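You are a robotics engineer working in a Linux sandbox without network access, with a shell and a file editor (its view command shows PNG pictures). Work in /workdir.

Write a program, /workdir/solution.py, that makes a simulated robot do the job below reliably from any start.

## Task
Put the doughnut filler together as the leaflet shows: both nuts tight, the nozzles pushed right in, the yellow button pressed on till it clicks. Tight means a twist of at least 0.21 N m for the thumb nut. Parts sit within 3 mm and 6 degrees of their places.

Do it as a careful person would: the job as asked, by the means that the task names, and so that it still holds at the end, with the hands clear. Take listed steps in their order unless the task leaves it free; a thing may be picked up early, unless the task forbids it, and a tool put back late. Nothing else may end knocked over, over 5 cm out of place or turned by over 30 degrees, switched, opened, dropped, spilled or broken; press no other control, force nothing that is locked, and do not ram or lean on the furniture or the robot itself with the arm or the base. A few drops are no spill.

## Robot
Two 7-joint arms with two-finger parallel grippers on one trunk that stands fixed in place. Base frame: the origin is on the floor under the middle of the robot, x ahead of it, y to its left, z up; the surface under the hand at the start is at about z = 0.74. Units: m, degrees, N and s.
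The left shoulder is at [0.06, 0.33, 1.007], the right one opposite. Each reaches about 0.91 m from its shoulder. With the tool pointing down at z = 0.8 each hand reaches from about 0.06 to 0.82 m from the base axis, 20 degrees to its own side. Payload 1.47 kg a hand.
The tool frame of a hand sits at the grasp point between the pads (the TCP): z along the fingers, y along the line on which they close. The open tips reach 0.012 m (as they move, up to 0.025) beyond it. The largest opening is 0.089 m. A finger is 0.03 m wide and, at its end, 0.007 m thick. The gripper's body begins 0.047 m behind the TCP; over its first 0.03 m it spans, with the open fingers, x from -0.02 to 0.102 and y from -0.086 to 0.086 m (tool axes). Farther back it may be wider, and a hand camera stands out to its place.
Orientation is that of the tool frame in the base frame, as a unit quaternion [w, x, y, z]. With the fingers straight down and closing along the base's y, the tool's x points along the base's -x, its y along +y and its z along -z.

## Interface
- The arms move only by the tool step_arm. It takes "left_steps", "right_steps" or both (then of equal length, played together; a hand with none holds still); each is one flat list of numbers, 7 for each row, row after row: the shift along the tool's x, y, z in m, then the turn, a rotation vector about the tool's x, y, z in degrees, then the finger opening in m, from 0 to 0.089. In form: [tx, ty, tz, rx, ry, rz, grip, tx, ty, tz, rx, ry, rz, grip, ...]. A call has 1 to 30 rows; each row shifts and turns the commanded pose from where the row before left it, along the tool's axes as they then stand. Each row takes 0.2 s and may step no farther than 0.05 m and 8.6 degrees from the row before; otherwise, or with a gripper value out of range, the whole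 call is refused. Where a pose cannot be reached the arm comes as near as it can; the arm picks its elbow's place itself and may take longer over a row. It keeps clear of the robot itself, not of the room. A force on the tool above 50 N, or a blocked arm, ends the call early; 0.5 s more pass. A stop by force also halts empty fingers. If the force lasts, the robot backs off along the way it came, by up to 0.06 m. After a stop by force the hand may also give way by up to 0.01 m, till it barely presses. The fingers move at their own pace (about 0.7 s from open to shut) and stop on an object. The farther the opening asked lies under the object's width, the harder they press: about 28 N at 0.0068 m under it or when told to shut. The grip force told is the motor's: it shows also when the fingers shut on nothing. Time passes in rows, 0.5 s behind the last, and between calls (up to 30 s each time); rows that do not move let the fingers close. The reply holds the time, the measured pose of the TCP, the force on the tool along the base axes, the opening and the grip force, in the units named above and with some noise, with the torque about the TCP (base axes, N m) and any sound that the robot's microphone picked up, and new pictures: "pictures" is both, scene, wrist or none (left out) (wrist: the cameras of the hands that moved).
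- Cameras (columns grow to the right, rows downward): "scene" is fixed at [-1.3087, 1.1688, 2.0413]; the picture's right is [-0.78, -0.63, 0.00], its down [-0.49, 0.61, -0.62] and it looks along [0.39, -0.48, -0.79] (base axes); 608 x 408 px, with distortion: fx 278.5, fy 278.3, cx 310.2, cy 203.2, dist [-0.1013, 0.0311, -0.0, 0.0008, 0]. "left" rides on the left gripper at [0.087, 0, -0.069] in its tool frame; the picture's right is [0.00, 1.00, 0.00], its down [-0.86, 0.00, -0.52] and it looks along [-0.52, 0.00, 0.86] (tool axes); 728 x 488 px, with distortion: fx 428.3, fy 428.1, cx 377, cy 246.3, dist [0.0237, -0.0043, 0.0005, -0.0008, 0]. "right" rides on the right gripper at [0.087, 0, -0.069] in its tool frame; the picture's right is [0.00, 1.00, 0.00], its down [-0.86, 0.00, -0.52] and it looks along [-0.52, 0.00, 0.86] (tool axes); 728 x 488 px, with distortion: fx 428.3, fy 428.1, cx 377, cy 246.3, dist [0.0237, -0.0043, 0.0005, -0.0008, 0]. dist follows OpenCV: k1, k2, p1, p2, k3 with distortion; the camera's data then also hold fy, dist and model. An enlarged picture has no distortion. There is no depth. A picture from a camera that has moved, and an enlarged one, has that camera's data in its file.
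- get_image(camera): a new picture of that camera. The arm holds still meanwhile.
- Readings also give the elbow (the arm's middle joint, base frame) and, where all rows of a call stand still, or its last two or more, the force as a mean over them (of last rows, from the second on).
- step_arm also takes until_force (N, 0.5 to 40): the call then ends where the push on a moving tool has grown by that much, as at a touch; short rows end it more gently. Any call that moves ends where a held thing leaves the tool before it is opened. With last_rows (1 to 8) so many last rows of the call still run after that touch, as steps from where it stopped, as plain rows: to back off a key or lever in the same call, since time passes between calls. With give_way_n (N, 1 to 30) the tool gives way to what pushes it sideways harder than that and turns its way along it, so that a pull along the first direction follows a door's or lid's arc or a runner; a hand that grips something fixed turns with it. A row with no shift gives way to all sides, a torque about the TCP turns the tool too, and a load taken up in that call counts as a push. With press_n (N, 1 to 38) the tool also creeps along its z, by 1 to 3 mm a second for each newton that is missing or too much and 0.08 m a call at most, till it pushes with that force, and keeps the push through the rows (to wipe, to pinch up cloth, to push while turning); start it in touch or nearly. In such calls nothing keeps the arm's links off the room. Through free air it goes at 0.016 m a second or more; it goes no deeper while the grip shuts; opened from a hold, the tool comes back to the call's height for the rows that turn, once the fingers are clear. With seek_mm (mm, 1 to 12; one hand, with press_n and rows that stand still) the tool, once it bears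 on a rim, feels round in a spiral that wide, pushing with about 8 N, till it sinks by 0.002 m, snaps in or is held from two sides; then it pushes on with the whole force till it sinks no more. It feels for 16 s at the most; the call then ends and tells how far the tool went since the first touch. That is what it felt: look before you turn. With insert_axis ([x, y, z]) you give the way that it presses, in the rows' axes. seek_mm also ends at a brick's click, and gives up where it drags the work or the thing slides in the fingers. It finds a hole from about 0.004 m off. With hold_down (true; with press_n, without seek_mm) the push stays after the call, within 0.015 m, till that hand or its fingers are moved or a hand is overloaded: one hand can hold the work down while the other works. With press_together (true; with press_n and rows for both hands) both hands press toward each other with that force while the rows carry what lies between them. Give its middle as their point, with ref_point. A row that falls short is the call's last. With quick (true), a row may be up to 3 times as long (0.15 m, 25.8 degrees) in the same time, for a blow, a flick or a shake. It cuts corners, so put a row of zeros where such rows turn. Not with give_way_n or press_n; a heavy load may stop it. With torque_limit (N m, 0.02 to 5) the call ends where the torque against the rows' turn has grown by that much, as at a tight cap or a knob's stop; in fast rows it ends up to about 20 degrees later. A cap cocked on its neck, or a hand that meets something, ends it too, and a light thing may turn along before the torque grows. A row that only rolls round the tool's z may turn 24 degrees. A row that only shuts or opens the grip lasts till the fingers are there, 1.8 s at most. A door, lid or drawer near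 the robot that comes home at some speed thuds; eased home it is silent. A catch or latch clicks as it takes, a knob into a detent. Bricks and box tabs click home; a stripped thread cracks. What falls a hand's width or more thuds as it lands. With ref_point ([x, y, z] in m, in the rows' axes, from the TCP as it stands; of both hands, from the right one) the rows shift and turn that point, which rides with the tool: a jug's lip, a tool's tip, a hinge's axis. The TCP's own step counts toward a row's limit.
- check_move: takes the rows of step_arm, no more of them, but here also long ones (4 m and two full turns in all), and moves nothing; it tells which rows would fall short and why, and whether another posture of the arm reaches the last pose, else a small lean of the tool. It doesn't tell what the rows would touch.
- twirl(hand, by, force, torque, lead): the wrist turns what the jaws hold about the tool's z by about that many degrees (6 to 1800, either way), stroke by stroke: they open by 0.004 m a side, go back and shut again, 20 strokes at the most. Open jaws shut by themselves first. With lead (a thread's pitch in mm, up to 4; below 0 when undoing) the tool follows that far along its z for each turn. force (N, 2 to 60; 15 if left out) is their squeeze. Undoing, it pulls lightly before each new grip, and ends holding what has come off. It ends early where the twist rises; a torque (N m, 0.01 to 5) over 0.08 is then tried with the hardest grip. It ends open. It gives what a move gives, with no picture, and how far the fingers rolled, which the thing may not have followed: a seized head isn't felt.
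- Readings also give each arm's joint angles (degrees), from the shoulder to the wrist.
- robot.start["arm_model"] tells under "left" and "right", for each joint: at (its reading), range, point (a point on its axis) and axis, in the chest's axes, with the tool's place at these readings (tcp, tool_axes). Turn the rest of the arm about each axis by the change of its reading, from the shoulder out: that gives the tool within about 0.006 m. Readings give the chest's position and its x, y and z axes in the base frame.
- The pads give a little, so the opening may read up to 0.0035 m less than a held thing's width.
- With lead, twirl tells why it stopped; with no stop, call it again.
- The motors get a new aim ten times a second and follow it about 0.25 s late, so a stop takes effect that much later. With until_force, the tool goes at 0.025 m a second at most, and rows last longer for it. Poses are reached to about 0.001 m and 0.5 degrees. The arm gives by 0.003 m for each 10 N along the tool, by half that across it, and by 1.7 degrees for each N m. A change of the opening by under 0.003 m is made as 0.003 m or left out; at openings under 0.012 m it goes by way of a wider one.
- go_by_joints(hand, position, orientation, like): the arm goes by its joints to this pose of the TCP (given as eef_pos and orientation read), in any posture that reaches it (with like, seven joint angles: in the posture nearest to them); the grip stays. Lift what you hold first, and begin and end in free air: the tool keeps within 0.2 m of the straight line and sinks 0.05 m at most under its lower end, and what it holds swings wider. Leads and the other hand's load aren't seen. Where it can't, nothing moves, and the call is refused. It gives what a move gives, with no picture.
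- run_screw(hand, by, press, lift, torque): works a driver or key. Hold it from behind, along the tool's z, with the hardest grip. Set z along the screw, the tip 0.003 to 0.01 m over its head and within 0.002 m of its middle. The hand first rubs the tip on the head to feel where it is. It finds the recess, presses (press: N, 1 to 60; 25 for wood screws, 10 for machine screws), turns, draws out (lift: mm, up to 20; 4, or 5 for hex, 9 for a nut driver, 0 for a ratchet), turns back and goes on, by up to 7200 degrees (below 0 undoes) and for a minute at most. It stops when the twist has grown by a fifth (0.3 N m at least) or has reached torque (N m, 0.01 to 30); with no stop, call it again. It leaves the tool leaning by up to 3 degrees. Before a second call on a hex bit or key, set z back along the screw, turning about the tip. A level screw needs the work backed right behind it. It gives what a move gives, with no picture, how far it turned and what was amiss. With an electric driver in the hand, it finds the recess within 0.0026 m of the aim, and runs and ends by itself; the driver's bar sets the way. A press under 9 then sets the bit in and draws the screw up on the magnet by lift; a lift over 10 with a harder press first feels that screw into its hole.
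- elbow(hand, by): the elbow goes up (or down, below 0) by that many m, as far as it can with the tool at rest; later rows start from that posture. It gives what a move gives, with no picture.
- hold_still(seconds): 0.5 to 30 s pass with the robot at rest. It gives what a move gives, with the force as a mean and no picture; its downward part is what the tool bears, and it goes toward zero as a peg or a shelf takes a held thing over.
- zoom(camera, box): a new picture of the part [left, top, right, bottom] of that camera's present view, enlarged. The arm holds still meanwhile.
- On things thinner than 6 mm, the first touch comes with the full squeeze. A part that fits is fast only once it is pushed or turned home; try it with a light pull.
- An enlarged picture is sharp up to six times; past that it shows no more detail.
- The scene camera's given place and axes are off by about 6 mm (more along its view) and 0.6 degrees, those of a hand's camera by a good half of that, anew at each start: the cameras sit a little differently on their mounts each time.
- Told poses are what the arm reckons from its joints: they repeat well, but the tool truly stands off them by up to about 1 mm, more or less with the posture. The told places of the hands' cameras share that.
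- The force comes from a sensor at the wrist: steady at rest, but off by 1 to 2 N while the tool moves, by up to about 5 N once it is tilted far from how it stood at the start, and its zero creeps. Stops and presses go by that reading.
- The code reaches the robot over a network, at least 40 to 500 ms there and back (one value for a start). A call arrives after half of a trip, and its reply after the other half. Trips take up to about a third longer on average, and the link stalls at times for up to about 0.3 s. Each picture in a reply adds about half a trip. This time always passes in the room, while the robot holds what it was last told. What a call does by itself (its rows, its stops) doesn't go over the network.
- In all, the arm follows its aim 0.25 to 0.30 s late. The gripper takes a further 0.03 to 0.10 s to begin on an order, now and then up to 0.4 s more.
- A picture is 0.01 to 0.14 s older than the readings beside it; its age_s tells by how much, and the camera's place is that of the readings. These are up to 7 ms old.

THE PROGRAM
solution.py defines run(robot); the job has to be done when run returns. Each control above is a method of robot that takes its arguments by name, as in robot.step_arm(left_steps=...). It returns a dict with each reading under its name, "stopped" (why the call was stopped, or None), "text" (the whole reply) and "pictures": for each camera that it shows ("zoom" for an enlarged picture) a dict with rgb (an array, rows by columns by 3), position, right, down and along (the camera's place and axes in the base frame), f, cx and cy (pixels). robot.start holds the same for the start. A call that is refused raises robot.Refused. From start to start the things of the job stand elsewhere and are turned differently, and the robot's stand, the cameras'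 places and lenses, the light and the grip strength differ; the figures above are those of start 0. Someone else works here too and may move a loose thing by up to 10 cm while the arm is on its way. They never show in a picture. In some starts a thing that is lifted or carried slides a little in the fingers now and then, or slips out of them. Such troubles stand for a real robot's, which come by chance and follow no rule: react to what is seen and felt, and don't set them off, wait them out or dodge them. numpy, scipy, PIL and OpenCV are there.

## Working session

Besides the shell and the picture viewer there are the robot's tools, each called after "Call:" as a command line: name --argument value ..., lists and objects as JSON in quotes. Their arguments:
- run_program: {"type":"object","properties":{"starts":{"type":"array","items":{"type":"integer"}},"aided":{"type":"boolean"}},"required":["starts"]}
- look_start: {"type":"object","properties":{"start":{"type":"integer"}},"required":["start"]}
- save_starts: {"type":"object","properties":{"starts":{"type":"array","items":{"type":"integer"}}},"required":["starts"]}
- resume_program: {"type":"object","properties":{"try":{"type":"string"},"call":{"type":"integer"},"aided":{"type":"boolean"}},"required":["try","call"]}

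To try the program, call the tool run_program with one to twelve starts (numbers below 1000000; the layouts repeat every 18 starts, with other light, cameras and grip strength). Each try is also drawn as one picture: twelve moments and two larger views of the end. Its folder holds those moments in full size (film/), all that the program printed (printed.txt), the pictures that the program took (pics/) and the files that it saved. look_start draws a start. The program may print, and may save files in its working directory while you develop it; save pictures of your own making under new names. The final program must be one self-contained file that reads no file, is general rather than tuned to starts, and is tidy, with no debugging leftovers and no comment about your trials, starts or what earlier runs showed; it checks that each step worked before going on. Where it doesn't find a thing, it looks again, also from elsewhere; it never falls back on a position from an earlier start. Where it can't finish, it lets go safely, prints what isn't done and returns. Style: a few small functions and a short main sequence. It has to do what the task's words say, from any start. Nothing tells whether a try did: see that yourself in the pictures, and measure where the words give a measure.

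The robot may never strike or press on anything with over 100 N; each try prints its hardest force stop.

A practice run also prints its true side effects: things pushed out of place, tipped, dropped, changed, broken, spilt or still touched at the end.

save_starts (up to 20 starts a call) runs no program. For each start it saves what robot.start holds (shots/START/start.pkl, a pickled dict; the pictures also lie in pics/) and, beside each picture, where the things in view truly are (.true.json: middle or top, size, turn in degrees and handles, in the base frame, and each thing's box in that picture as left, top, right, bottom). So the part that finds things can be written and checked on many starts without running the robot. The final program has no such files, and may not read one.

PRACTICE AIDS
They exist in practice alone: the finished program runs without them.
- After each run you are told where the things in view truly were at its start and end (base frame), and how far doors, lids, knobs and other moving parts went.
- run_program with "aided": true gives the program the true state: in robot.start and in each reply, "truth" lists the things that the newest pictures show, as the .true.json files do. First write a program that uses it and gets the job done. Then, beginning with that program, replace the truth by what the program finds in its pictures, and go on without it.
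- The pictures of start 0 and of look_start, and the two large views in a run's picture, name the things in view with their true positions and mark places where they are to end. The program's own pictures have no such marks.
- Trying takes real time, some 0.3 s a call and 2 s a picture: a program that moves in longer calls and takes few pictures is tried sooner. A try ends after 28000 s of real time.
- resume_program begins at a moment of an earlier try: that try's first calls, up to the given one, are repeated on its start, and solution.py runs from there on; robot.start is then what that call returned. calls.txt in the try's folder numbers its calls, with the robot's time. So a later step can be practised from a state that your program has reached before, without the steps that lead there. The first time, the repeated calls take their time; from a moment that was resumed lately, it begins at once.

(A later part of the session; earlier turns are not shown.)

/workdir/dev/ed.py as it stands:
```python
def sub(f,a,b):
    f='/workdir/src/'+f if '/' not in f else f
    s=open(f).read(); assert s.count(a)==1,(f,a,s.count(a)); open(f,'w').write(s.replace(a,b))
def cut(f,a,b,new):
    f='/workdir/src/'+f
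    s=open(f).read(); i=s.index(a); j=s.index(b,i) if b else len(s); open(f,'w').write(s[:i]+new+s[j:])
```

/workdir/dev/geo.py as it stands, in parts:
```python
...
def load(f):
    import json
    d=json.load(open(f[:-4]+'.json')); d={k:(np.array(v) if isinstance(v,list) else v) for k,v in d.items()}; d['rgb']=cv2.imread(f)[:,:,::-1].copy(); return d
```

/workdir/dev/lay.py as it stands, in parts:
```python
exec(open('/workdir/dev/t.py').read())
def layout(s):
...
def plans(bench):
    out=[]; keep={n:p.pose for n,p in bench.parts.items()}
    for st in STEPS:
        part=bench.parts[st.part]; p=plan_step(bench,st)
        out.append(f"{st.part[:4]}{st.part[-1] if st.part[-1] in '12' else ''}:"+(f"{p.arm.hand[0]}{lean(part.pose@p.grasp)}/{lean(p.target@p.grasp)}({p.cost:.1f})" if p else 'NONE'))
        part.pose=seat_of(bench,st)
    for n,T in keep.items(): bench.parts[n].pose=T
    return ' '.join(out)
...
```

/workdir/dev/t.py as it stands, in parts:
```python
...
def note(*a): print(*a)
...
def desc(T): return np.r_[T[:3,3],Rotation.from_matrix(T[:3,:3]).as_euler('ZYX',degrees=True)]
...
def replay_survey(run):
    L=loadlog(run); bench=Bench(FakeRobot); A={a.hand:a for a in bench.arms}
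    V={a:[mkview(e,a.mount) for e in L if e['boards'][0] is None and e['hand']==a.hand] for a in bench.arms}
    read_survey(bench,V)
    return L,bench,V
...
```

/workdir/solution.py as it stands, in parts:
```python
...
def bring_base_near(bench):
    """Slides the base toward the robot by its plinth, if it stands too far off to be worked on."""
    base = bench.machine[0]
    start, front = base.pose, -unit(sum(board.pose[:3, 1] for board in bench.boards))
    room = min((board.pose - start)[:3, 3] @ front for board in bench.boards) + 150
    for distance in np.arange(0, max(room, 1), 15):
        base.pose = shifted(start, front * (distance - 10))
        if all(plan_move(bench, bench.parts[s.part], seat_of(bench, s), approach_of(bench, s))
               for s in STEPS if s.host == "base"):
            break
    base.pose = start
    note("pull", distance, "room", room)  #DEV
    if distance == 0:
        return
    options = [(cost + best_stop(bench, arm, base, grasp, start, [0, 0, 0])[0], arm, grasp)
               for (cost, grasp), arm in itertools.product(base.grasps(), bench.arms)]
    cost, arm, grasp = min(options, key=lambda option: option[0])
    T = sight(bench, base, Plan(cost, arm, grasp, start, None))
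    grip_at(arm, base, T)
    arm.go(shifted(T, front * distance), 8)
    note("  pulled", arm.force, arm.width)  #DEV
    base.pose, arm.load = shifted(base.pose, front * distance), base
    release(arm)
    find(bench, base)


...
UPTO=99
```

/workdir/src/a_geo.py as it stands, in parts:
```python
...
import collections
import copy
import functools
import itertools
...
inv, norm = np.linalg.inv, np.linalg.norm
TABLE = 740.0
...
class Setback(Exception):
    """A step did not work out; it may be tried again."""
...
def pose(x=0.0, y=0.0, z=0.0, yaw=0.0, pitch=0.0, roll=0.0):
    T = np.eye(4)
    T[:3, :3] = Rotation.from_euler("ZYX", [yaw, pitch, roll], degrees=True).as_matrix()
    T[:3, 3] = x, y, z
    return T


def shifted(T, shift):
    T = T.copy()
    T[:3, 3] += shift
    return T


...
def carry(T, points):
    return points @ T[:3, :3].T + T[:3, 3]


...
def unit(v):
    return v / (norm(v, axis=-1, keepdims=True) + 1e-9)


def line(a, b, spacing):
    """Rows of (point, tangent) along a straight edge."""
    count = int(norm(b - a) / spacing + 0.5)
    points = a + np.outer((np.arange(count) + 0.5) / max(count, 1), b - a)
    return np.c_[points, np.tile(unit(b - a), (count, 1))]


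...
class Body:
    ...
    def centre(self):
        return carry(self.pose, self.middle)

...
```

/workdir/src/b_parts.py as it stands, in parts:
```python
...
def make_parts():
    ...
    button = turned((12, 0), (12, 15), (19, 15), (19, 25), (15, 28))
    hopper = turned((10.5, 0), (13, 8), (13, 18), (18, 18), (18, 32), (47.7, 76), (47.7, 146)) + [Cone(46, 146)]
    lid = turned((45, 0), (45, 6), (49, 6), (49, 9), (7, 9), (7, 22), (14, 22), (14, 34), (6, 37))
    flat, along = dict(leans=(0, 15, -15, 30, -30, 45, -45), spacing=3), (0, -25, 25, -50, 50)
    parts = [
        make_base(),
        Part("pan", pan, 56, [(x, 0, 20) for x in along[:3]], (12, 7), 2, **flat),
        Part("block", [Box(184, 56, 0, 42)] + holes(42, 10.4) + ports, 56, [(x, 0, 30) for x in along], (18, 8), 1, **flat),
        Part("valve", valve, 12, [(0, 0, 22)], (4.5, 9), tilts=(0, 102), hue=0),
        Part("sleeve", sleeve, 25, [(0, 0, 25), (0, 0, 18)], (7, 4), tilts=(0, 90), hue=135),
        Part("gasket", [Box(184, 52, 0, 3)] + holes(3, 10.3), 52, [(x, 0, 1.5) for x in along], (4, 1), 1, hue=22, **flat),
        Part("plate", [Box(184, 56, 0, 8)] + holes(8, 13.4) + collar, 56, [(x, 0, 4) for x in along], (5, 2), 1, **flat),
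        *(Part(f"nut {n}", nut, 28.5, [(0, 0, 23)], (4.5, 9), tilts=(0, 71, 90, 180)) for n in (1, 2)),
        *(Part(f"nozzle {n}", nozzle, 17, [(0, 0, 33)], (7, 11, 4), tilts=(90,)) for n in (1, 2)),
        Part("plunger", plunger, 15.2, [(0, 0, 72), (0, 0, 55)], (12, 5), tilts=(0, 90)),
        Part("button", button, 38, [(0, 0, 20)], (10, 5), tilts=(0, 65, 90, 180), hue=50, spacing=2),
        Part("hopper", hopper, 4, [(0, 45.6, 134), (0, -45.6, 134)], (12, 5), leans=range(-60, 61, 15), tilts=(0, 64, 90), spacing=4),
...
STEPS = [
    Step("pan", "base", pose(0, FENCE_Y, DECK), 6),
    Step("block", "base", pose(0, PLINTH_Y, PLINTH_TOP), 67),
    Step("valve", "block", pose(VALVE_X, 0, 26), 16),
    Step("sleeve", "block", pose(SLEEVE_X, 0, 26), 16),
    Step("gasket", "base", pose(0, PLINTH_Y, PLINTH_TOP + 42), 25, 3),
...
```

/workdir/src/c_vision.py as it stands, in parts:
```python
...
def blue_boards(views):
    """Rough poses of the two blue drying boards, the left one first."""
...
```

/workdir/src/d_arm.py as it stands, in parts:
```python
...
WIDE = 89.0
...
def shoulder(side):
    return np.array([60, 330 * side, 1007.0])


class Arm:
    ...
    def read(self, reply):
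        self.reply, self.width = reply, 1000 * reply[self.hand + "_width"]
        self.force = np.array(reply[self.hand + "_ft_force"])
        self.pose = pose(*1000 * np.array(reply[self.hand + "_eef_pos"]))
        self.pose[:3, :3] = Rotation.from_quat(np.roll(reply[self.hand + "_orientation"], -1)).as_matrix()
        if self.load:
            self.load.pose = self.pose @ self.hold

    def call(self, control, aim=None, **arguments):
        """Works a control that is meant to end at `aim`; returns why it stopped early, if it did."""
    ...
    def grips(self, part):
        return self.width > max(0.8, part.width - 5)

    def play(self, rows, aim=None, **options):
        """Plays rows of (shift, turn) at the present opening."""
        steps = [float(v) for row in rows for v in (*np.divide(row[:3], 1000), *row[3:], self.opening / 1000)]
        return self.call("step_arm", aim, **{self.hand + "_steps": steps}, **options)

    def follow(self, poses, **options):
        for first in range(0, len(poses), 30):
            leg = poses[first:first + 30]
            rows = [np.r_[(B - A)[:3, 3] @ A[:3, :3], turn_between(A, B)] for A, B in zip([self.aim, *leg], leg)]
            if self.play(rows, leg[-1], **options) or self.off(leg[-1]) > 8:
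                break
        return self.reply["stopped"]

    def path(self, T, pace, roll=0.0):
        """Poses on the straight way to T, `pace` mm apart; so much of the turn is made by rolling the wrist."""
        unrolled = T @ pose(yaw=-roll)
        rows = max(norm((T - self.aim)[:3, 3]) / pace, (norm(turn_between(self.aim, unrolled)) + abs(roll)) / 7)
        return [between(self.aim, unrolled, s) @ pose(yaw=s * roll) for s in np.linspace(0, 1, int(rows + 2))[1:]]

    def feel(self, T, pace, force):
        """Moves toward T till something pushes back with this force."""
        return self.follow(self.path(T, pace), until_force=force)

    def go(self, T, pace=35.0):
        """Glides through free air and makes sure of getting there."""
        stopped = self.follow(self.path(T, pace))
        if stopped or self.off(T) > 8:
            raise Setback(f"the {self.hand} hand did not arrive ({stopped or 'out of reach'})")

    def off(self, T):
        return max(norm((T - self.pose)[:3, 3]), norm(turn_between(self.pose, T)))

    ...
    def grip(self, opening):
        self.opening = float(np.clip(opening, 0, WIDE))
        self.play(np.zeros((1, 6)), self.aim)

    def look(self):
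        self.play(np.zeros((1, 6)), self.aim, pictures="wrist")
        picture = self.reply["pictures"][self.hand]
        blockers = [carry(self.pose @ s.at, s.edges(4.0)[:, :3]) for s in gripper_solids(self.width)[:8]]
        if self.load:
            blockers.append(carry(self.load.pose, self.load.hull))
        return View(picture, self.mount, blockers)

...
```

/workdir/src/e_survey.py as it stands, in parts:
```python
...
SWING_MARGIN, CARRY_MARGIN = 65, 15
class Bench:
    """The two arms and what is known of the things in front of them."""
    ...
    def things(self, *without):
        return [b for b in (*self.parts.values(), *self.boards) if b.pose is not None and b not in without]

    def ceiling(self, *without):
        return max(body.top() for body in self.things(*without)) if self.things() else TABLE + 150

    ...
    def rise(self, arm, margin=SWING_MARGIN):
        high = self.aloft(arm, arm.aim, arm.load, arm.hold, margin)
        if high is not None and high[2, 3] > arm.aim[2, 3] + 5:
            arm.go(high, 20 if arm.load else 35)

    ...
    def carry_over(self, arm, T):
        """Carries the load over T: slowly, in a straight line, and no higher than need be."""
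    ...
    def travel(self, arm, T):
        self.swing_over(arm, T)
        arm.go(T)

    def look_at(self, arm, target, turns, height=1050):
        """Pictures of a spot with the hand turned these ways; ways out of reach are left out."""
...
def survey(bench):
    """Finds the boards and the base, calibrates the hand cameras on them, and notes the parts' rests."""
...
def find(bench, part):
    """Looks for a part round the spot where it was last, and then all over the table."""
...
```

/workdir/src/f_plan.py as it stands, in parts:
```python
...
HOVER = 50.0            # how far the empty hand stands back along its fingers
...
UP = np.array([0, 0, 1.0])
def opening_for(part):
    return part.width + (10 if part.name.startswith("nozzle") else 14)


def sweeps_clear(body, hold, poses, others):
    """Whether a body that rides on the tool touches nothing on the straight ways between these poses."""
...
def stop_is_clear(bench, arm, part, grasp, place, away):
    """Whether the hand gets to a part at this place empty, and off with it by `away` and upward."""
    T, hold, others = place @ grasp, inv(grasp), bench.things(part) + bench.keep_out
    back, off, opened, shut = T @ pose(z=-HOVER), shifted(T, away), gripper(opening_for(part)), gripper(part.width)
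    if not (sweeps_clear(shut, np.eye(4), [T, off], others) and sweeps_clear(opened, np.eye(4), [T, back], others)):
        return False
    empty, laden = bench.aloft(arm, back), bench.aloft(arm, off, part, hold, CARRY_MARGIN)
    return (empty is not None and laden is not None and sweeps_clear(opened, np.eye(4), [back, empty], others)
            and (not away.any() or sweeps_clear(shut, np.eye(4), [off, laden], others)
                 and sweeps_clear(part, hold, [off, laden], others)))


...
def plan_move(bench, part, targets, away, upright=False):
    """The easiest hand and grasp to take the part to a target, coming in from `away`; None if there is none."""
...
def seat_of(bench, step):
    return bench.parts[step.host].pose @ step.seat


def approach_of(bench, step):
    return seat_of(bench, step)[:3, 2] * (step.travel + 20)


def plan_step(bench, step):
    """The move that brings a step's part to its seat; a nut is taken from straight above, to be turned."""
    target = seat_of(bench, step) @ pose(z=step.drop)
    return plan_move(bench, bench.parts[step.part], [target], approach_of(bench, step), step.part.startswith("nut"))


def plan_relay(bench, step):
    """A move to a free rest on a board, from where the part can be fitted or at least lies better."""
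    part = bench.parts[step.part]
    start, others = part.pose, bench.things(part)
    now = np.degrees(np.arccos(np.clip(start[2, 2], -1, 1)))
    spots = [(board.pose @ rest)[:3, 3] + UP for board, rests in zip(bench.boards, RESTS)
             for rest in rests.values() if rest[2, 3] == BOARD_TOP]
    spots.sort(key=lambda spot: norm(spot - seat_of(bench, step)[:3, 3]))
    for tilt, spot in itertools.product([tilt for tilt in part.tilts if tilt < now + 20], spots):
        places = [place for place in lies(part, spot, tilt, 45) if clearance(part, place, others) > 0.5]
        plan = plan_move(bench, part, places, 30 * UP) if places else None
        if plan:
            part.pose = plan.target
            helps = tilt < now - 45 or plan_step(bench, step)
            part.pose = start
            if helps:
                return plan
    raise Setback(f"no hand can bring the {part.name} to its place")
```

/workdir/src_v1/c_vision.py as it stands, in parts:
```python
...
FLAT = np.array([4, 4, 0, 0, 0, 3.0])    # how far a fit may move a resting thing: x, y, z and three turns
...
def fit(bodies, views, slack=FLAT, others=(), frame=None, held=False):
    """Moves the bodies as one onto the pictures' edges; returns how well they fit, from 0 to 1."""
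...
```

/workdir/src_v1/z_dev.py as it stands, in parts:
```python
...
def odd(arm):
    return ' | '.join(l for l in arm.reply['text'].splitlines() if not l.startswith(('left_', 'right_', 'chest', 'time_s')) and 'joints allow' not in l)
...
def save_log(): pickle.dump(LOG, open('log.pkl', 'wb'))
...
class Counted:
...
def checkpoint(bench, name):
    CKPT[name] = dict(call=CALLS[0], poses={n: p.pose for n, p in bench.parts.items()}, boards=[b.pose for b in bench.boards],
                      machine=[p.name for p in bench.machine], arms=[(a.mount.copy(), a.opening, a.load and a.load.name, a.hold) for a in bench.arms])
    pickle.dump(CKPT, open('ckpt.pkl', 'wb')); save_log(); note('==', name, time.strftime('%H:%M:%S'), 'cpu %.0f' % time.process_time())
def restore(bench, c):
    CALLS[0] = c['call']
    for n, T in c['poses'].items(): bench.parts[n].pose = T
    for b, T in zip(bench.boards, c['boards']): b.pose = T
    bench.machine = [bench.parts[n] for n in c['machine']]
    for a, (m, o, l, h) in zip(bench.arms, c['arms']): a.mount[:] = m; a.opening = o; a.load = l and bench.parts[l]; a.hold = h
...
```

```bash
cd /workdir && python3 - <<'E'
exec(open('/workdir/dev/ed.py').read())
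sub('b_parts.py','valve, 12, [(0, 0, 22)], (4.5, 9)','valve, 12, [(0, 0, 22), (0, 0, 24)], (4.5, 9)')
cut('f_plan.py','def plan_step(','def plan_relay(','''def plan_step(bench, step, upright=False):
    target = seat_of(bench, step) @ pose(z=step.drop)
    return plan_move(bench, bench.parts[step.part], [target], approach_of(bench, step), upright)


''')
sub('f_plan.py','''            and (not away.any() or sweeps_clear(shut, np.eye(4), [off, laden], others)
                 and sweeps_clear(part, hold, [off, laden], others)))''','''            and sweeps_clear(shut, np.eye(4), [off, laden], others) and sweeps_clear(part, hold, [off, laden], others))''')
s=open('src/f_plan.py').read()
s+='''

def steps_out_of_reach(bench, place):
    """How many of the steps up to the nuts no hand could do with the base at this place."""
    known, count = {part: part.pose for part in bench.parts.values()}, 0
    bench.parts["base"].pose = place
    for step in STEPS[:8]:
        count += plan_step(bench, step) is None
        bench.parts[step.part].pose = seat_of(bench, step)
        count += step.part.startswith("nut") and plan_step(bench, step, upright=True) is None
    for part, part.pose in known.items():
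        pass
    return count
'''
s=s.replace('''    for part, part.pose in known.items():
        pass
''','''    for part, old in known.items():
        part.pose = old
''')
open('src/f_plan.py','w').write(s)
E
cat > src/g_task.py <<'E'


# ---------------------------------------------------------------- handling

SIDEWAYS = np.array([0, 1.5, 0, 0, 0, 1.0])     # how closing fingers shift a part, in the tool frame
SLIDING = np.array([3, 0.3, 3, 0.3, 4, 0.3])    # how it can slide between them
CLOSE = np.array([1.5, 1.5, 0.5, 0, 0, 0.5])


def take(bench, part, plan):
    """Hovers over a part, makes sure of where it is, and grips it."""
    arm, expected = plan.arm, part.pose
    arm.opening = opening_for(part)
    bench.travel(arm, expected @ plan.grasp @ pose(z=-HOVER))
    turn = 4 if part.name.startswith("nut") else part.ways <= 2 or expected[2, 2] < 0.99
    view = arm.look()
    quality = fit([part], [view], FLAT * [1, 1, 1, 1, 1, turn], bench.things())
    note("pick", part.name, arm.hand, "lean %.0f" % np.degrees(np.arccos(-arm.pose[2, 2].clip(-1, 1))), "view", view.index, "q %.2f" % quality, "moved", desc(inv(expected) @ part.pose))  #DEV
    if quality < 0.3:
        part.pose = expected
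        raise Setback(f"the {part.name} is not where it was")
    T = part.pose @ plan.grasp
    arm.go(T @ pose(z=-30))
    arm.feel(T, 5, 8)
    if arm.off(T) > 3:
        note("  met", arm.reply["stopped"], desc(inv(T) @ arm.pose))  #DEV
        raise Setback(f"the fingers met something on the way to the {part.name}")
    arm.grip(part.width - 8)
    note("  gripped", arm.width, arm.reply[arm.hand + "_grasp_force"], "force", arm.force, "off", desc(inv(T) @ arm.pose))  #DEV
    if not arm.grips(part) or arm.width > part.width + 8:
        raise Setback(f"the {part.name} is not between the fingers")
    arm.load, arm.hold = part, inv(arm.pose) @ part.pose


def pick_up(bench, part, plan):
    take(bench, part, plan)
    arm = plan.arm
    view = arm.look()
    before = arm.hold  #DEV
    fit([part], [view], SIDEWAYS, frame=arm.pose, held=True)
    arm.hold = inv(arm.pose) @ part.pose
    quality = fit([part], [view], SLIDING / 2, frame=arm.pose, held=True)
    arm.seen = inv(arm.pose) @ part.pose
    note("  held view", view.index, "q %.2f" % quality, "side", desc(arm.hold @ inv(before)), "seen", desc(arm.seen @ inv(arm.hold)))  #DEV
    arm.go(shifted(arm.aim, 30 * UP), 10)
    note("  lifted", arm.width, "force", arm.force)  #DEV


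def check_hold(arm, view):
    """Allows for the held part having slid in the fingers."""
    part = arm.load
    part.pose = arm.pose @ arm.seen
    unmoved = fit([part], [view], np.full(6, 0.02), frame=arm.pose, held=True)
    quality = fit([part], [view], SLIDING, frame=arm.pose, held=True)
    seen = inv(arm.pose) @ part.pose
    slid = norm(carry(seen, part.hull) - carry(arm.seen, part.hull), axis=1).max()
    note("  hold view", view.index, "q %.2f %.2f" % (unmoved, quality), "slid %.1f" % slid, desc(seen @ inv(arm.seen)))  #DEV
    if quality > unmoved + 0.15 and slid > 1.5:
        arm.hold, arm.seen = seen @ inv(arm.seen) @ arm.hold, seen
    part.pose = arm.pose @ arm.hold


def line_up(bench, arm, step, way):
    """Brings the held part before its seat and looks at both; returns the tool pose that seats it."""
    def over():
        return shifted(seat_of(bench, step) @ way @ inv(arm.hold), approach_of(bench, step))

    before = seat_of(bench, step)  #DEV
    for _ in range(3):
        bench.carry_over(arm, over())
        views, known = [arm.look()], [body.pose for body in bench.machine]
        quality = fit(bench.machine, views, CLOSE)
        note("  aloft view", views[0].index, "q %.2f" % quality, "moved", desc(inv(before) @ seat_of(bench, step)))  #DEV
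        if quality > 0.25:
            break
        find(bench, bench.machine[0])
    check_hold(arm, views[0])
    arm.go(over(), 20)
    views.append(arm.look())
    quality = fit(bench.machine, views, CLOSE)
    note("  machine view", views[1].index, "q %.2f" % quality, "moved", desc(inv(before) @ seat_of(bench, step)))  #DEV
    quality = fit([bench.parts[step.host]], views, np.array([0.7, 0.7, 0, 0, 0, 0.3]), bench.machine)
    note("  host q %.2f" % quality, "moved", desc(inv(before) @ seat_of(bench, step)))  #DEV
    check_hold(arm, views[1])
    return seat_of(bench, step) @ way @ inv(arm.hold)


def short_of(arm, home, axis):
    return (arm.pose - home)[:3, 3] @ axis


def seek(arm, axis, force):
    """Feels round on a rim for the opening, and presses the held part into it."""
    arm.play(np.zeros((2, 6)), press_n=force, seek_mm=4, insert_axis=(-axis @ arm.pose[:3, :3]).tolist())
    note("  sought", [line[-40:] for line in arm.reply["text"].splitlines() if "first touch" in line], (arm.reply["stopped"] or "")[27:110], [line for line in arm.reply["text"].splitlines() if "sound" in line or "click" in line])  #DEV


def waggle(arm, axis):
    """Turns a long part to and fro under a light push, for when only one of its ends has gone in."""
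    along = -axis @ arm.pose[:3, :3]
    turns = np.diff(np.r_[0, np.sin(np.arange(1, 17) * np.pi / 4) * np.linspace(0.5, 1.5, 16)])
    arm.play([np.r_[0, 0, 0, turn * along] for turn in turns], press_n=5, insert_axis=along.tolist())


def insert(arm, step, home, axis, enough):
    """Slides the held part on till it is at most `enough` short of home."""
    def state(what):  #DEV
        note("  " + what, bool(arm.reply["stopped"]), "short %.1f" % short_of(arm, home, axis), "off", desc(inv(home) @ arm.pose), arm.force, arm.reply[arm.hand + "_moment"])  #DEV
    error = np.eye(4)  #DEV
    if INJECT and arm.load.ways <= 2:  #DEV
        a = np.random.uniform(0, 7); error = pose(1.2 * np.cos(a), 1.2 * np.sin(a), 0, np.random.choice([-0.3, 0.3])); note("  injected", desc(error))  #DEV
    true_home, home0 = home, home @ error  #DEV
    arm.go(shifted(home0, axis * (step.travel - step.drop + 3)), 10)
    for _ in range(4):
        arm.feel(shifted(arm.aim, -axis * (short_of(arm, home, axis) + 1.5)), 2.5, 5)
        state("lowered")  #DEV
        if short_of(arm, home, axis) < enough:
            return
        seek(arm, axis, 6 if arm.load.ways <= 2 else 10)
        state("after seek")  #DEV
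        if arm.load.ways <= 2 and short_of(arm, home, axis) > enough:
            waggle(arm, axis)
            state("waggled")  #DEV
        if short_of(arm, home, axis) < enough:
            return
    if not LENIENT:  #DEV
        raise Setback(f"the {arm.load.name} does not go on")


def push_home(arm, home, axis):
    for force in (8, 12, 16, 20, 25, 30, 36):
        arm.feel(shifted(arm.aim, -axis * (short_of(arm, home, axis) + 1 + force / 3)), 1.5, force)
        note("  pushed", force, odd(arm)[:150], "short %.1f" % short_of(arm, home, axis), "off", desc(inv(home) @ arm.pose), arm.force)  #DEV
        if short_of(arm, home, axis) < 0.5:
            break


def release(arm):
    part, arm.load = arm.load, None
    arm.grip(opening_for(part))
    arm.go(arm.aim @ pose(z=-HOVER), 17)


def screw_down(bench, arm, step):
    """Turns a nut that sits on its stud till it is tight."""
    nut, seat = arm.load, seat_of(bench, step)
    if arm.pose[2, 2] > -0.999:
        release(arm)
        plan = plan_step(bench, step, upright=True)
        if plan is None:
            raise Setback(f"no hand can turn the {nut.name}")
        take(bench, nut, plan)
        arm = plan.arm
    for _ in range(5):
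        arm.call("twirl", hand=arm.hand, by=1440, force=20, torque=0.3, lead=1.25)
        note("  twirled", odd(arm), "nut", desc(inv(seat) @ nut.pose), arm.width, arm.force)  #DEV
        if arm.reply["stopped"]:
            break
    return arm


def check_seat(bench, arm, step):
    """Looks whether the part that the hand has just left sits in its place."""
    part, view = bench.parts[step.part], arm.look()
    way = pose(yaw=np.degrees(np.arctan2(*(inv(seat_of(bench, step)) @ part.pose)[1::-1, 0])))
    way = way if part.ways > 2 else pose(yaw=180 * (way[0, 0] < 0))
    part.pose = seat = seat_of(bench, step) @ way
    fit(bench.machine, [view], FLAT, [part])
    part.pose = before = seat_of(bench, step) @ way
    quality = fit([part], [view], np.array([0.5, 0.5, 4, 1.5, 1.5, 15 if "nut" in part.name else 0.5]), bench.machine, frame=part.pose)
    note("  placed view", view.index, "q %.2f" % quality, "machine", desc(inv(seat) @ before)[:4], "part", desc(inv(before) @ part.pose))  #DEV
    part.pose = before
    fit([part], [view], np.array([0.7, 0.7, 0, 0, 0, 0.3]), bench.machine)
    bench.machine.append(part)


def set_down(arm):
    """Lowers the held part till it rests on something, and lets go of it."""
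    height = carry(arm.load.pose, arm.load.hull)[:, 2].min() - TABLE
    arm.feel(shifted(arm.aim, -UP * (height + 3)), 5, 5)
    release(arm)


def relay(bench, step):
    part, plan = bench.parts[step.part], plan_relay(bench, step)
    note("relay to", desc(plan.target))  #DEV
    pick_up(bench, part, plan)
    over = shifted(plan.target @ inv(plan.arm.hold), 12 * UP)
    bench.carry_over(plan.arm, over)
    plan.arm.go(over, 20)
    set_down(plan.arm)
    find(bench, part)


def fit_part(bench, step):
    part = bench.parts[step.part]
    for _ in range(3):
        plan = plan_step(bench, step)
        if plan:
            break
        relay(bench, step)
    else:
        raise Setback(f"no hand can bring the {part.name} to its place")
    arm, way = plan.arm, inv(seat_of(bench, step)) @ plan.target
    pick_up(bench, part, plan)
    home, axis = line_up(bench, arm, step, way), seat_of(bench, step)[:3, 2]
    if part.name.startswith("nut"):
        insert(arm, step, home, axis, 12.5)
        arm = screw_down(bench, arm, step)
    elif part.name.startswith(("nozzle", "button")):
        insert(arm, step, home, axis, step.travel - 3)
        push_home(arm, home, axis)
    else:
        insert(arm, step, home, axis, 1.5)
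    release(arm)
    check_seat(bench, arm, step)


def let_go(bench):
    """Frees both hands, whatever they were doing, and lifts them clear."""
    for arm in bench.arms:
        with contextlib.suppress(Setback):
            if arm.load:
                set_down(arm)
        with contextlib.suppress(Setback):
            if arm.pose[2, 3] < bench.ceiling() + CARRY_MARGIN:
                arm.load, arm.opening = None, min(max(arm.opening, arm.width + 8), WIDE)
                arm.go(arm.aim @ pose(z=-HOVER), 17)
            bench.rise(arm)


def attempt(bench, part, action, tries=4):
    """Does something with a part; after a setback, lets go, finds the part anew and tries again."""
    for count in range(tries):
        try:
            if count:
                find(bench, part)
            return action()
        except Setback as setback:
            print(f"{part.name}: {setback}")
            note("  SETBACK", desc(part.pose))  #DEV
            let_go(bench)
    raise Setback(f"the {part.name} could not be dealt with")


def bring_base_near(bench):
    """Slides the base toward the robot by its plinth, if it stands too far off to be worked on."""
    base, front = bench.machine[0], -unit(sum(board.pose[:3, 1] for board in bench.boards))
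    room = min((board.pose - base.pose)[:3, 3] @ front for board in bench.boards) + 105
    counts = {}
    for distance in np.arange(0, max(room, 1), 20):
        counts[distance] = steps_out_of_reach(bench, shifted(base.pose, front * distance))
        if counts[distance] == 0:
            break
    distance = min(counts, key=counts.get)
    note("pull", distance, "room", room, counts)  #DEV
    if distance > 0:
        target = shifted(base.pose, front * min(distance + 15, room))
        plan = plan_move(bench, base, [target], 30 * UP)
        if plan is None:
            raise Setback("no hand can pull the base nearer")
        take(bench, base, plan)
        plan.arm.follow(plan.arm.path(target @ plan.grasp, 6))
        note("  pulled", plan.arm.reply["stopped"], plan.arm.force, plan.arm.width, desc(inv(target) @ base.pose))  #DEV
        release(plan.arm)
        raise Setback("look again")  #DEV
E
python3 - <<'E'
exec(open('/workdir/dev/ed.py').read())
sub('a_geo.py','import copy\n','import contextlib\nimport copy\n')
sub('g_task.py','''        raise Setback("look again")  #DEV
''','''        find(bench, base)
''')
E
cat > dev/r2.py <<'E'
RESUME=None; INJECT=True; LENIENT=True
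def run(robot):
    bench=Bench(Counted(robot))
    try:
        if RESUME: restore(bench,RESUME)
        else:
            survey(bench)
            for a in bench.arms: note(a.hand,a.mount)
            note('base',desc(bench.parts['base'].pose))
            checkpoint(bench,'survey')
            attempt(bench,bench.machine[0],lambda: bring_base_near(bench))
        for step in STEPS[:UPTO]:
            part=bench.parts[step.part]
            if part in bench.machine: continue
            checkpoint(bench,step.part)
            try: attempt(bench,part,lambda: fit_part(bench,step),3)
            except Setback as e:
                note('GAVE UP',e)
                if step.part in('block','sleeve','plunger','hopper'): break
        checkpoint(bench,'end')
    except Exception as e: traceback.print_exc(); note('CRASH',e)
    finally:
        save_log()
        try:
            let_go(bench)
            bench.look_at(min(bench.arms,key=lambda a:norm(shoulder(a.side)-bench.machine[0].centre())),bench.machine[0].centre(),(-90,0,90),1000); save_log()
        except Exception: traceback.print_exc()
E
cat > dev/x1.py <<'E'
__name__='x'; exec(open('/workdir/dev/lay.py').read())
import sys
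for s in map(int,sys.argv[1:]):
    bench,th=layout(s); base=bench.parts['base']; start=base.pose; front=-unit(sum(board.pose[:3, 1] for board in bench.boards))
    room = min((board.pose - base.pose)[:3, 3] @ front for board in bench.boards) + 105
    for d in np.arange(0,room,20):
        t=time.time(); c=steps_out_of_reach(bench,shifted(start,front*d)); print(s,d,c,round(time.time()-t),flush=True)
        if c==0: break
    target=shifted(start,front*min(d+15,room)); p=plan_move(bench,base,[target],30*UP); print(p and (p.cost,p.arm.hand,desc(p.grasp)))
    base.pose=target; print(plans(bench))
E
(python3 dev/x1.py 5 10 > dev/o1.txt 2>&1 &) ; python3 dev/x1.py 7 8 > dev/o2.txt 2>&1; sleep 20; cat dev/o1.txt dev/o2.txt
```

```text
5 0.0 5 17
5 20.0 2 17
5 40.0 1 13
5 60.0 0 11
None
pan:r0/0(0.0) bloc:l0/0(0.0) valv:r15/15(1.4) slee:r0/0(0.6) gask:l0/0(0.0) plat:l0/0(0.0) nut 1:l15/15(0.7) nut 2:r0/0(0.0) nozz1:l15/0(1.2) nozz2:l30/0(1.4) plun:r15/15(0.7) butt:r15/15(0.7) hopp:r15/15(1.6) lid:r30/30(1.8)
10 0.0 0 7
(np.float64(0.5445940821542), 'right', array([  0.  ,  40.  ,  69.61, 180.  ,   0.  , 180.  ]))
pan:r0/0(0.0) bloc:l0/0(0.3) valv:r0/0(0.7) slee:r0/0(0.0) gask:l0/0(0.3) plat:l0/0(0.3) nut 1:r15/15(0.7) nut 2:r0/0(0.0) nozz1:l15/0(1.1) nozz2:l15/0(1.1) plun:r0/0(0.3) butt:r15/15(0.7) hopp:r15/15(0.7) lid:r15/15(0.7)
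7 0.0 5 16
7 20.0 2 17
7 40.0 1 9
7 60.0 0 5
(np.float64(1.5022804110349355), 'right', array([   2.49,   40.  ,   69.29, -180.  ,  -15.  , -180.  ]))
pan:r0/0(0.0) bloc:l0/0(1.1) valv:r15/15(1.3) slee:r0/0(0.0) gask:l0/0(0.0) plat:l0/0(0.0) nut 1:l15/15(0.7) nut 2:r0/0(0.0) nozz1:l30/0(1.4) nozz2:l30/0(1.4) plun:r0/0(0.0) butt:r0/0(0.4) hopp:r15/15(0.8) lid:r30/30(1.8)
8 0.0 1 17
8 20.0 1 7
8 40.0 0 6
(np.float64(0.3040066877575443), 'left', array([  0.  ,  40.  ,  69.61, 180.  ,   0.  , 180.  ]))
pan:r0/0(0.0) bloc:l0/0(0.0) valv:r15/15(1.3) slee:r15/15(0.9) gask:l0/0(0.0) plat:l0/0(0.0) nut 1:r15/15(0.7) nut 2:r15/15(0.7) nozz1:l30/0(1.4) nozz2:l30/0(1.4) plun:r15/15(0.7) butt:r15/15(0.7) hopp:r15/15(0.7) lid:r15/15(1.3)
```

```bash
cd /workdir && cat > dev/x2.py <<'E'
exec(open('/workdir/dev/t.py').read())
for s in sys.argv[1:]:
    t=time.time(); L,bench,V=replay_survey(s)
    print(s,[desc(b)[[0,1,3]] for b in blue_boards(sum(V.values(),[]))],[desc(b.pose)[[0,1,3]] for b in bench.boards],desc(bench.parts['base'].pose)[[0,1,3]],[a.mount for a in bench.arms],round(time.time()-t),flush=True)
E
(python3 dev/x2.py 016_start14 016_start10 016_start5 016_start1 > dev/o1.txt 2>&1 &) ; python3 dev/x2.py 016_start0 016_start9 016_start11 016_start13 > dev/o2.txt 2>&1; sleep 5; cat dev/o1.txt dev/o2.txt
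```

```text
016_start14 [array([570., 320.,  87.]), array([ 545., -255.,   93.])] [array([564.65, 315.73, -92.7 ]), array([ 539.66, -260.14,  -88.6 ])] [545.49  25.14 -28.63] [array([2.91, 1.62, 8.3 , 0.11, 0.03, 0.05]), array([-0.38, -0.05, -2.21,  0.01,  0.28,  0.16])] 25
016_start10 [array([670., 285.,  87.]), array([ 695., -310.,  102.])] [array([664.5 , 277.19, -90.86]), array([ 688.74, -315.3 ,  -77.49])] [636.22  -9.37 -78.54] [array([-1.52, -1.13, -1.96,  0.35,  0.33,  0.32]), array([ 0.38,  0.28, -1.7 , -0.26,  0.04, -0.06])] 24
016_start5 [array([695., 370.,  87.]), array([ 685., -230.,   90.])] [array([688.6 , 364.4 , -92.93]), array([ 680.52, -235.78,  -90.71])] [ 695.4    75.37 -103.98] [array([ 3.46,  1.79,  3.08, -0.18, -0.2 ,  0.06]), array([ 2.16,  1.88,  4.1 , -0.12,  0.1 , -0.2 ])] 24
016_start1 [array([445., -10.,  96.]), array([ 450., -570.,   78.])] [array([437.45, -14.14, -85.23]), array([ 442.24, -577.32, -102.17])] [ 376.04 -288.77  179.42] [array([-1.88, -0.38,  4.53, -0.21,  0.15,  0.3 ]), array([-8.18, -1.57,  4.71,  0.25,  0.02,  0.33])] 24
016_start0 [array([450., 265.,  87.]), array([ 405., -330.,   87.])] [array([440.42, 262.26, -91.69]), array([ 398.72, -337.29,  -94.05])] [ 384.65  -32.02 -142.39] [array([ 3.22, -4.49, -0.24, -0.13,  0.08, -0.02]), array([-2.23,  0.97,  5.6 ,  0.22, -0.04,  0.04])] 25
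016_start9 [array([580., 575.,  90.]), array([585., -40.,  87.])] [array([573.83, 570.3 , -91.04]), array([576.73, -46.57, -91.08])] [ 535.9   288.04 -155.25] [array([-0.27, -2.95, -0.08,  0.16,  0.07, -0.24]), array([-3.33,  1.03,  6.03, -0.02, -0.13, -0.47])] 24
016_start11 [array([485., 260.,  96.]), array([ 450., -300.,   81.])] [array([477.69, 255.57, -83.63]), array([ 443.36, -303.28,  -97.31])] [400.2    1.     3.13] [array([ 0.38,  0.4 , -2.63, -0.05, -0.19, -0.01]), array([-0.58,  0.87,  2.77, -0.42, -0.06,  0.17])] 24
016_start13 [array([510., 335.,  90.]), array([ 420., -295.,   87.])] [array([498.74, 329.82, -91.  ]), array([ 414.44, -297.43,  -91.2 ])] [449.72  -6.68 -88.94] [array([ -4.8 ,   2.53, -10.2 ,   0.19,  -0.03,   0.33]), array([-2.08,  3.8 , -2.23, -0.03, -0.08,  0.21])] 24
```

```bash
cd /workdir && ls -la . src dev runs | head -120 && wc -l src/*.py
```

```text
.:
total 92
drwxr-xr-x  9 agent agent  4096 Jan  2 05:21 .
drwxr-xr-x 22 root  root   4096 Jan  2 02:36 ..
drwxr-xr-x  2 agent agent  4096 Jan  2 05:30 dev
drwxr-xr-x  2 agent agent  4096 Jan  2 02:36 pics
drwxr-xr-x 27 agent agent  4096 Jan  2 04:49 runs
drwxr-xr-x 20 agent agent  4096 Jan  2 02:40 shots
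-rw-r--r--  1 agent agent 55693 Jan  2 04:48 solution.py
drwxr-xr-x  2 agent agent  4096 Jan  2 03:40 src
drwxr-xr-x  2 agent agent  4096 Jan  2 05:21 src_v1
drwxr-xr-x  3 agent agent  4096 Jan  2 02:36 start0

dev:
total 27372
drwxr-xr-x 2 agent agent     4096 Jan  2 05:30 .
drwxr-xr-x 9 agent agent     4096 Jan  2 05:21 ..
-rw-r--r-- 1 agent agent  1157091 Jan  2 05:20 a.png
-rw-r--r-- 1 agent agent  1858735 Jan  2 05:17 b.png
-rw-r--r-- 1 agent agent     3520 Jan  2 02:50 ba.py
-rwxr-xr-x 1 agent agent      167 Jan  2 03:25 build.sh
-rw-r--r-- 1 agent agent  3623480 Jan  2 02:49 c.png
-rw-r--r-- 1 agent agent 12819760 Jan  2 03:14 cal13.pkl
-rw-r--r-- 1 agent agent      460 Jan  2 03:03 calv.py
-rw-r--r-- 1 agent agent      176 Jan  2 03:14 corr_left.npy
-rw-r--r-- 1 agent agent      176 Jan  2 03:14 corr_right.npy
-rw-r--r-- 1 agent agent     1515 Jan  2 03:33 dims.py
-rw-r--r-- 1 agent agent      306 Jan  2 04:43 ed.py
-rw-r--r-- 1 agent agent     1553 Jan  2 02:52 f2.py
-rw-r--r-- 1 agent agent     4721 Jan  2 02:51 fitdims.py
-rw-r--r-- 1 agent agent     1312 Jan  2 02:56 geo.py
-rw-r--r-- 1 agent agent     1004 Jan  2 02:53 kin.py
-rw-r--r-- 1 agent agent     1603 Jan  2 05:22 lay.py
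-rw-r--r-- 1 agent agent     6011 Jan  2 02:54 lib0.py
-rw-r--r-- 1 agent agent      217 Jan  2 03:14 m1.py
-rw-r--r-- 1 agent agent     1729 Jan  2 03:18 m2.py
-rw-r--r-- 1 agent agent     1252 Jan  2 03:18 m3.py
-rw-r--r-- 1 agent agent      705 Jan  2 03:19 m4.py
-rw-r--r-- 1 agent agent     5817 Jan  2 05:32 mem.log
-rw-r--r-- 1 agent agent      824 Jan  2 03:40 mk.py
-rw-r--r-- 1 agent agent      679 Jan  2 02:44 mont.py
-rw-r--r-- 1 agent agent     1074 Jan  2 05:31 o1.txt
-rw-r--r-- 1 agent agent     1080 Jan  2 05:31 o2.txt
-rw-r--r-- 1 agent agent  2785048 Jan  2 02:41 ov0.png
-rw-r--r-- 1 agent agent  2724383 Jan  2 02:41 ov1.png
-rw-r--r-- 1 agent agent  2881227 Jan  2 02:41 ov2.png
-rwxr-xr-x 1 agent agent      365 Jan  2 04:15 pr.sh
-rw-r--r-- 1 agent agent      340 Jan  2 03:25 r1.py
-rw-r--r-- 1 agent agent     1149 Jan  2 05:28 r2.py
-rw-r--r-- 1 agent agent      709 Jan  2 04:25 r3.py
-rw-r--r-- 1 agent agent     3839 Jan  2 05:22 t.py
-rw-r--r-- 1 agent agent     1010 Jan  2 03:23 t1.py
-rw-r--r-- 1 agent agent      419 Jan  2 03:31 t2.py
-rw-r--r-- 1 agent agent     1070 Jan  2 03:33 t3.py
-rw-r--r-- 1 agent agent     1586 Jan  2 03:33 t4.py
-rw-r--r-- 1 agent agent      883 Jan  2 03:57 t5.py
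-rw-r--r-- 1 agent agent     1665 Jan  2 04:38 t6.py
-rw-r--r-- 1 agent agent      982 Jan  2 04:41 t7.py
-rw-r--r-- 1 agent agent      670 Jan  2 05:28 x1.py
-rw-r--r-- 1 agent agent      329 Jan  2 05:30 x2.py

runs:
total 108
drwxr-xr-x 27 agent agent 4096 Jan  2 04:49 .
drwxr-xr-x  9 agent agent 4096 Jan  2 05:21 ..
drwxr-xr-x  3 agent agent 4096 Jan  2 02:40 002_start1
drwxr-xr-x  4 agent agent 4096 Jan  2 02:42 003_start2
drwxr-xr-x  4 agent agent 4096 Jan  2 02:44 004_start2
drwxr-xr-x  4 agent agent 4096 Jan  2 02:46 005_start13
drwxr-xr-x  4 agent agent 4096 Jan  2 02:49 006_start13
drwxr-xr-x  4 agent agent 4096 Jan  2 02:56 007_start13
drwxr-xr-x  4 agent agent 4096 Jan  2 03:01 008_start13
drwxr-xr-x  4 agent agent 4096 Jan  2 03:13 009_start13
drwxr-xr-x  4 agent agent 4096 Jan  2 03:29 010_start1
drwxr-xr-x  4 agent agent 4096 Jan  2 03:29 010_start11
drwxr-xr-x  4 agent agent 4096 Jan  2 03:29 010_start4
drwxr-xr-x  4 agent agent 4096 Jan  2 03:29 010_start8
drwxr-xr-x  4 agent agent 4096 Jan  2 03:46 011_start13
drwxr-xr-x  4 agent agent 4096 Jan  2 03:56 012_start13
drwxr-xr-x  4 agent agent 4096 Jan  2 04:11 013_start13
drwxr-xr-x  3 agent agent 4096 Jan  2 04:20 014_start13
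drwxr-xr-x  4 agent agent 4096 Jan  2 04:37 015_start13
drwxr-xr-x  4 agent agent 4096 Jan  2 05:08 016_start0
drwxr-xr-x  4 agent agent 4096 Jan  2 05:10 016_start1
drwxr-xr-x  4 agent agent 4096 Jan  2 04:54 016_start10
drwxr-xr-x  4 agent agent 4096 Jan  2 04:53 016_start11
drwxr-xr-x  4 agent agent 4096 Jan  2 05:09 016_start13
drwxr-xr-x  4 agent agent 4096 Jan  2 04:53 016_start14
drwxr-xr-x  4 agent agent 4096 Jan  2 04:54 016_start5
drwxr-xr-x  4 agent agent 4096 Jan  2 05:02 016_start9

src:
total 80
drwxr-xr-x 2 agent agent  4096 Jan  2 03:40 .
drwxr-xr-x 9 agent agent  4096 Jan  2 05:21 ..
-rw-r--r-- 1 agent agent  6461 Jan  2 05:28 a_geo.py
-rw-r--r-- 1 agent agent  7795 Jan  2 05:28 b_parts.py
-rw-r--r-- 1 agent agent 11941 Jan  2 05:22 c_vision.py
-rw-r--r-- 1 agent agent  7456 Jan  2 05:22 d_arm.py
-rw-r--r-- 1 agent agent  9251 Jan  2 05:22 e_survey.py
-rw-r--r-- 1 agent agent  5168 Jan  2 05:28 f_plan.py
-rw-r--r-- 1 agent agent 11861 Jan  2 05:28 g_task.py
-rw-r--r-- 1 agent agent  2476 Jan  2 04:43 z_dev.py
  171 src/a_geo.py
  136 src/b_parts.py
  213 src/c_vision.py
  149 src/d_arm.py
  190 src/e_survey.py
  106 src/f_plan.py
  266 src/g_task.py
   49 src/z_dev.py
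 1280 total
```

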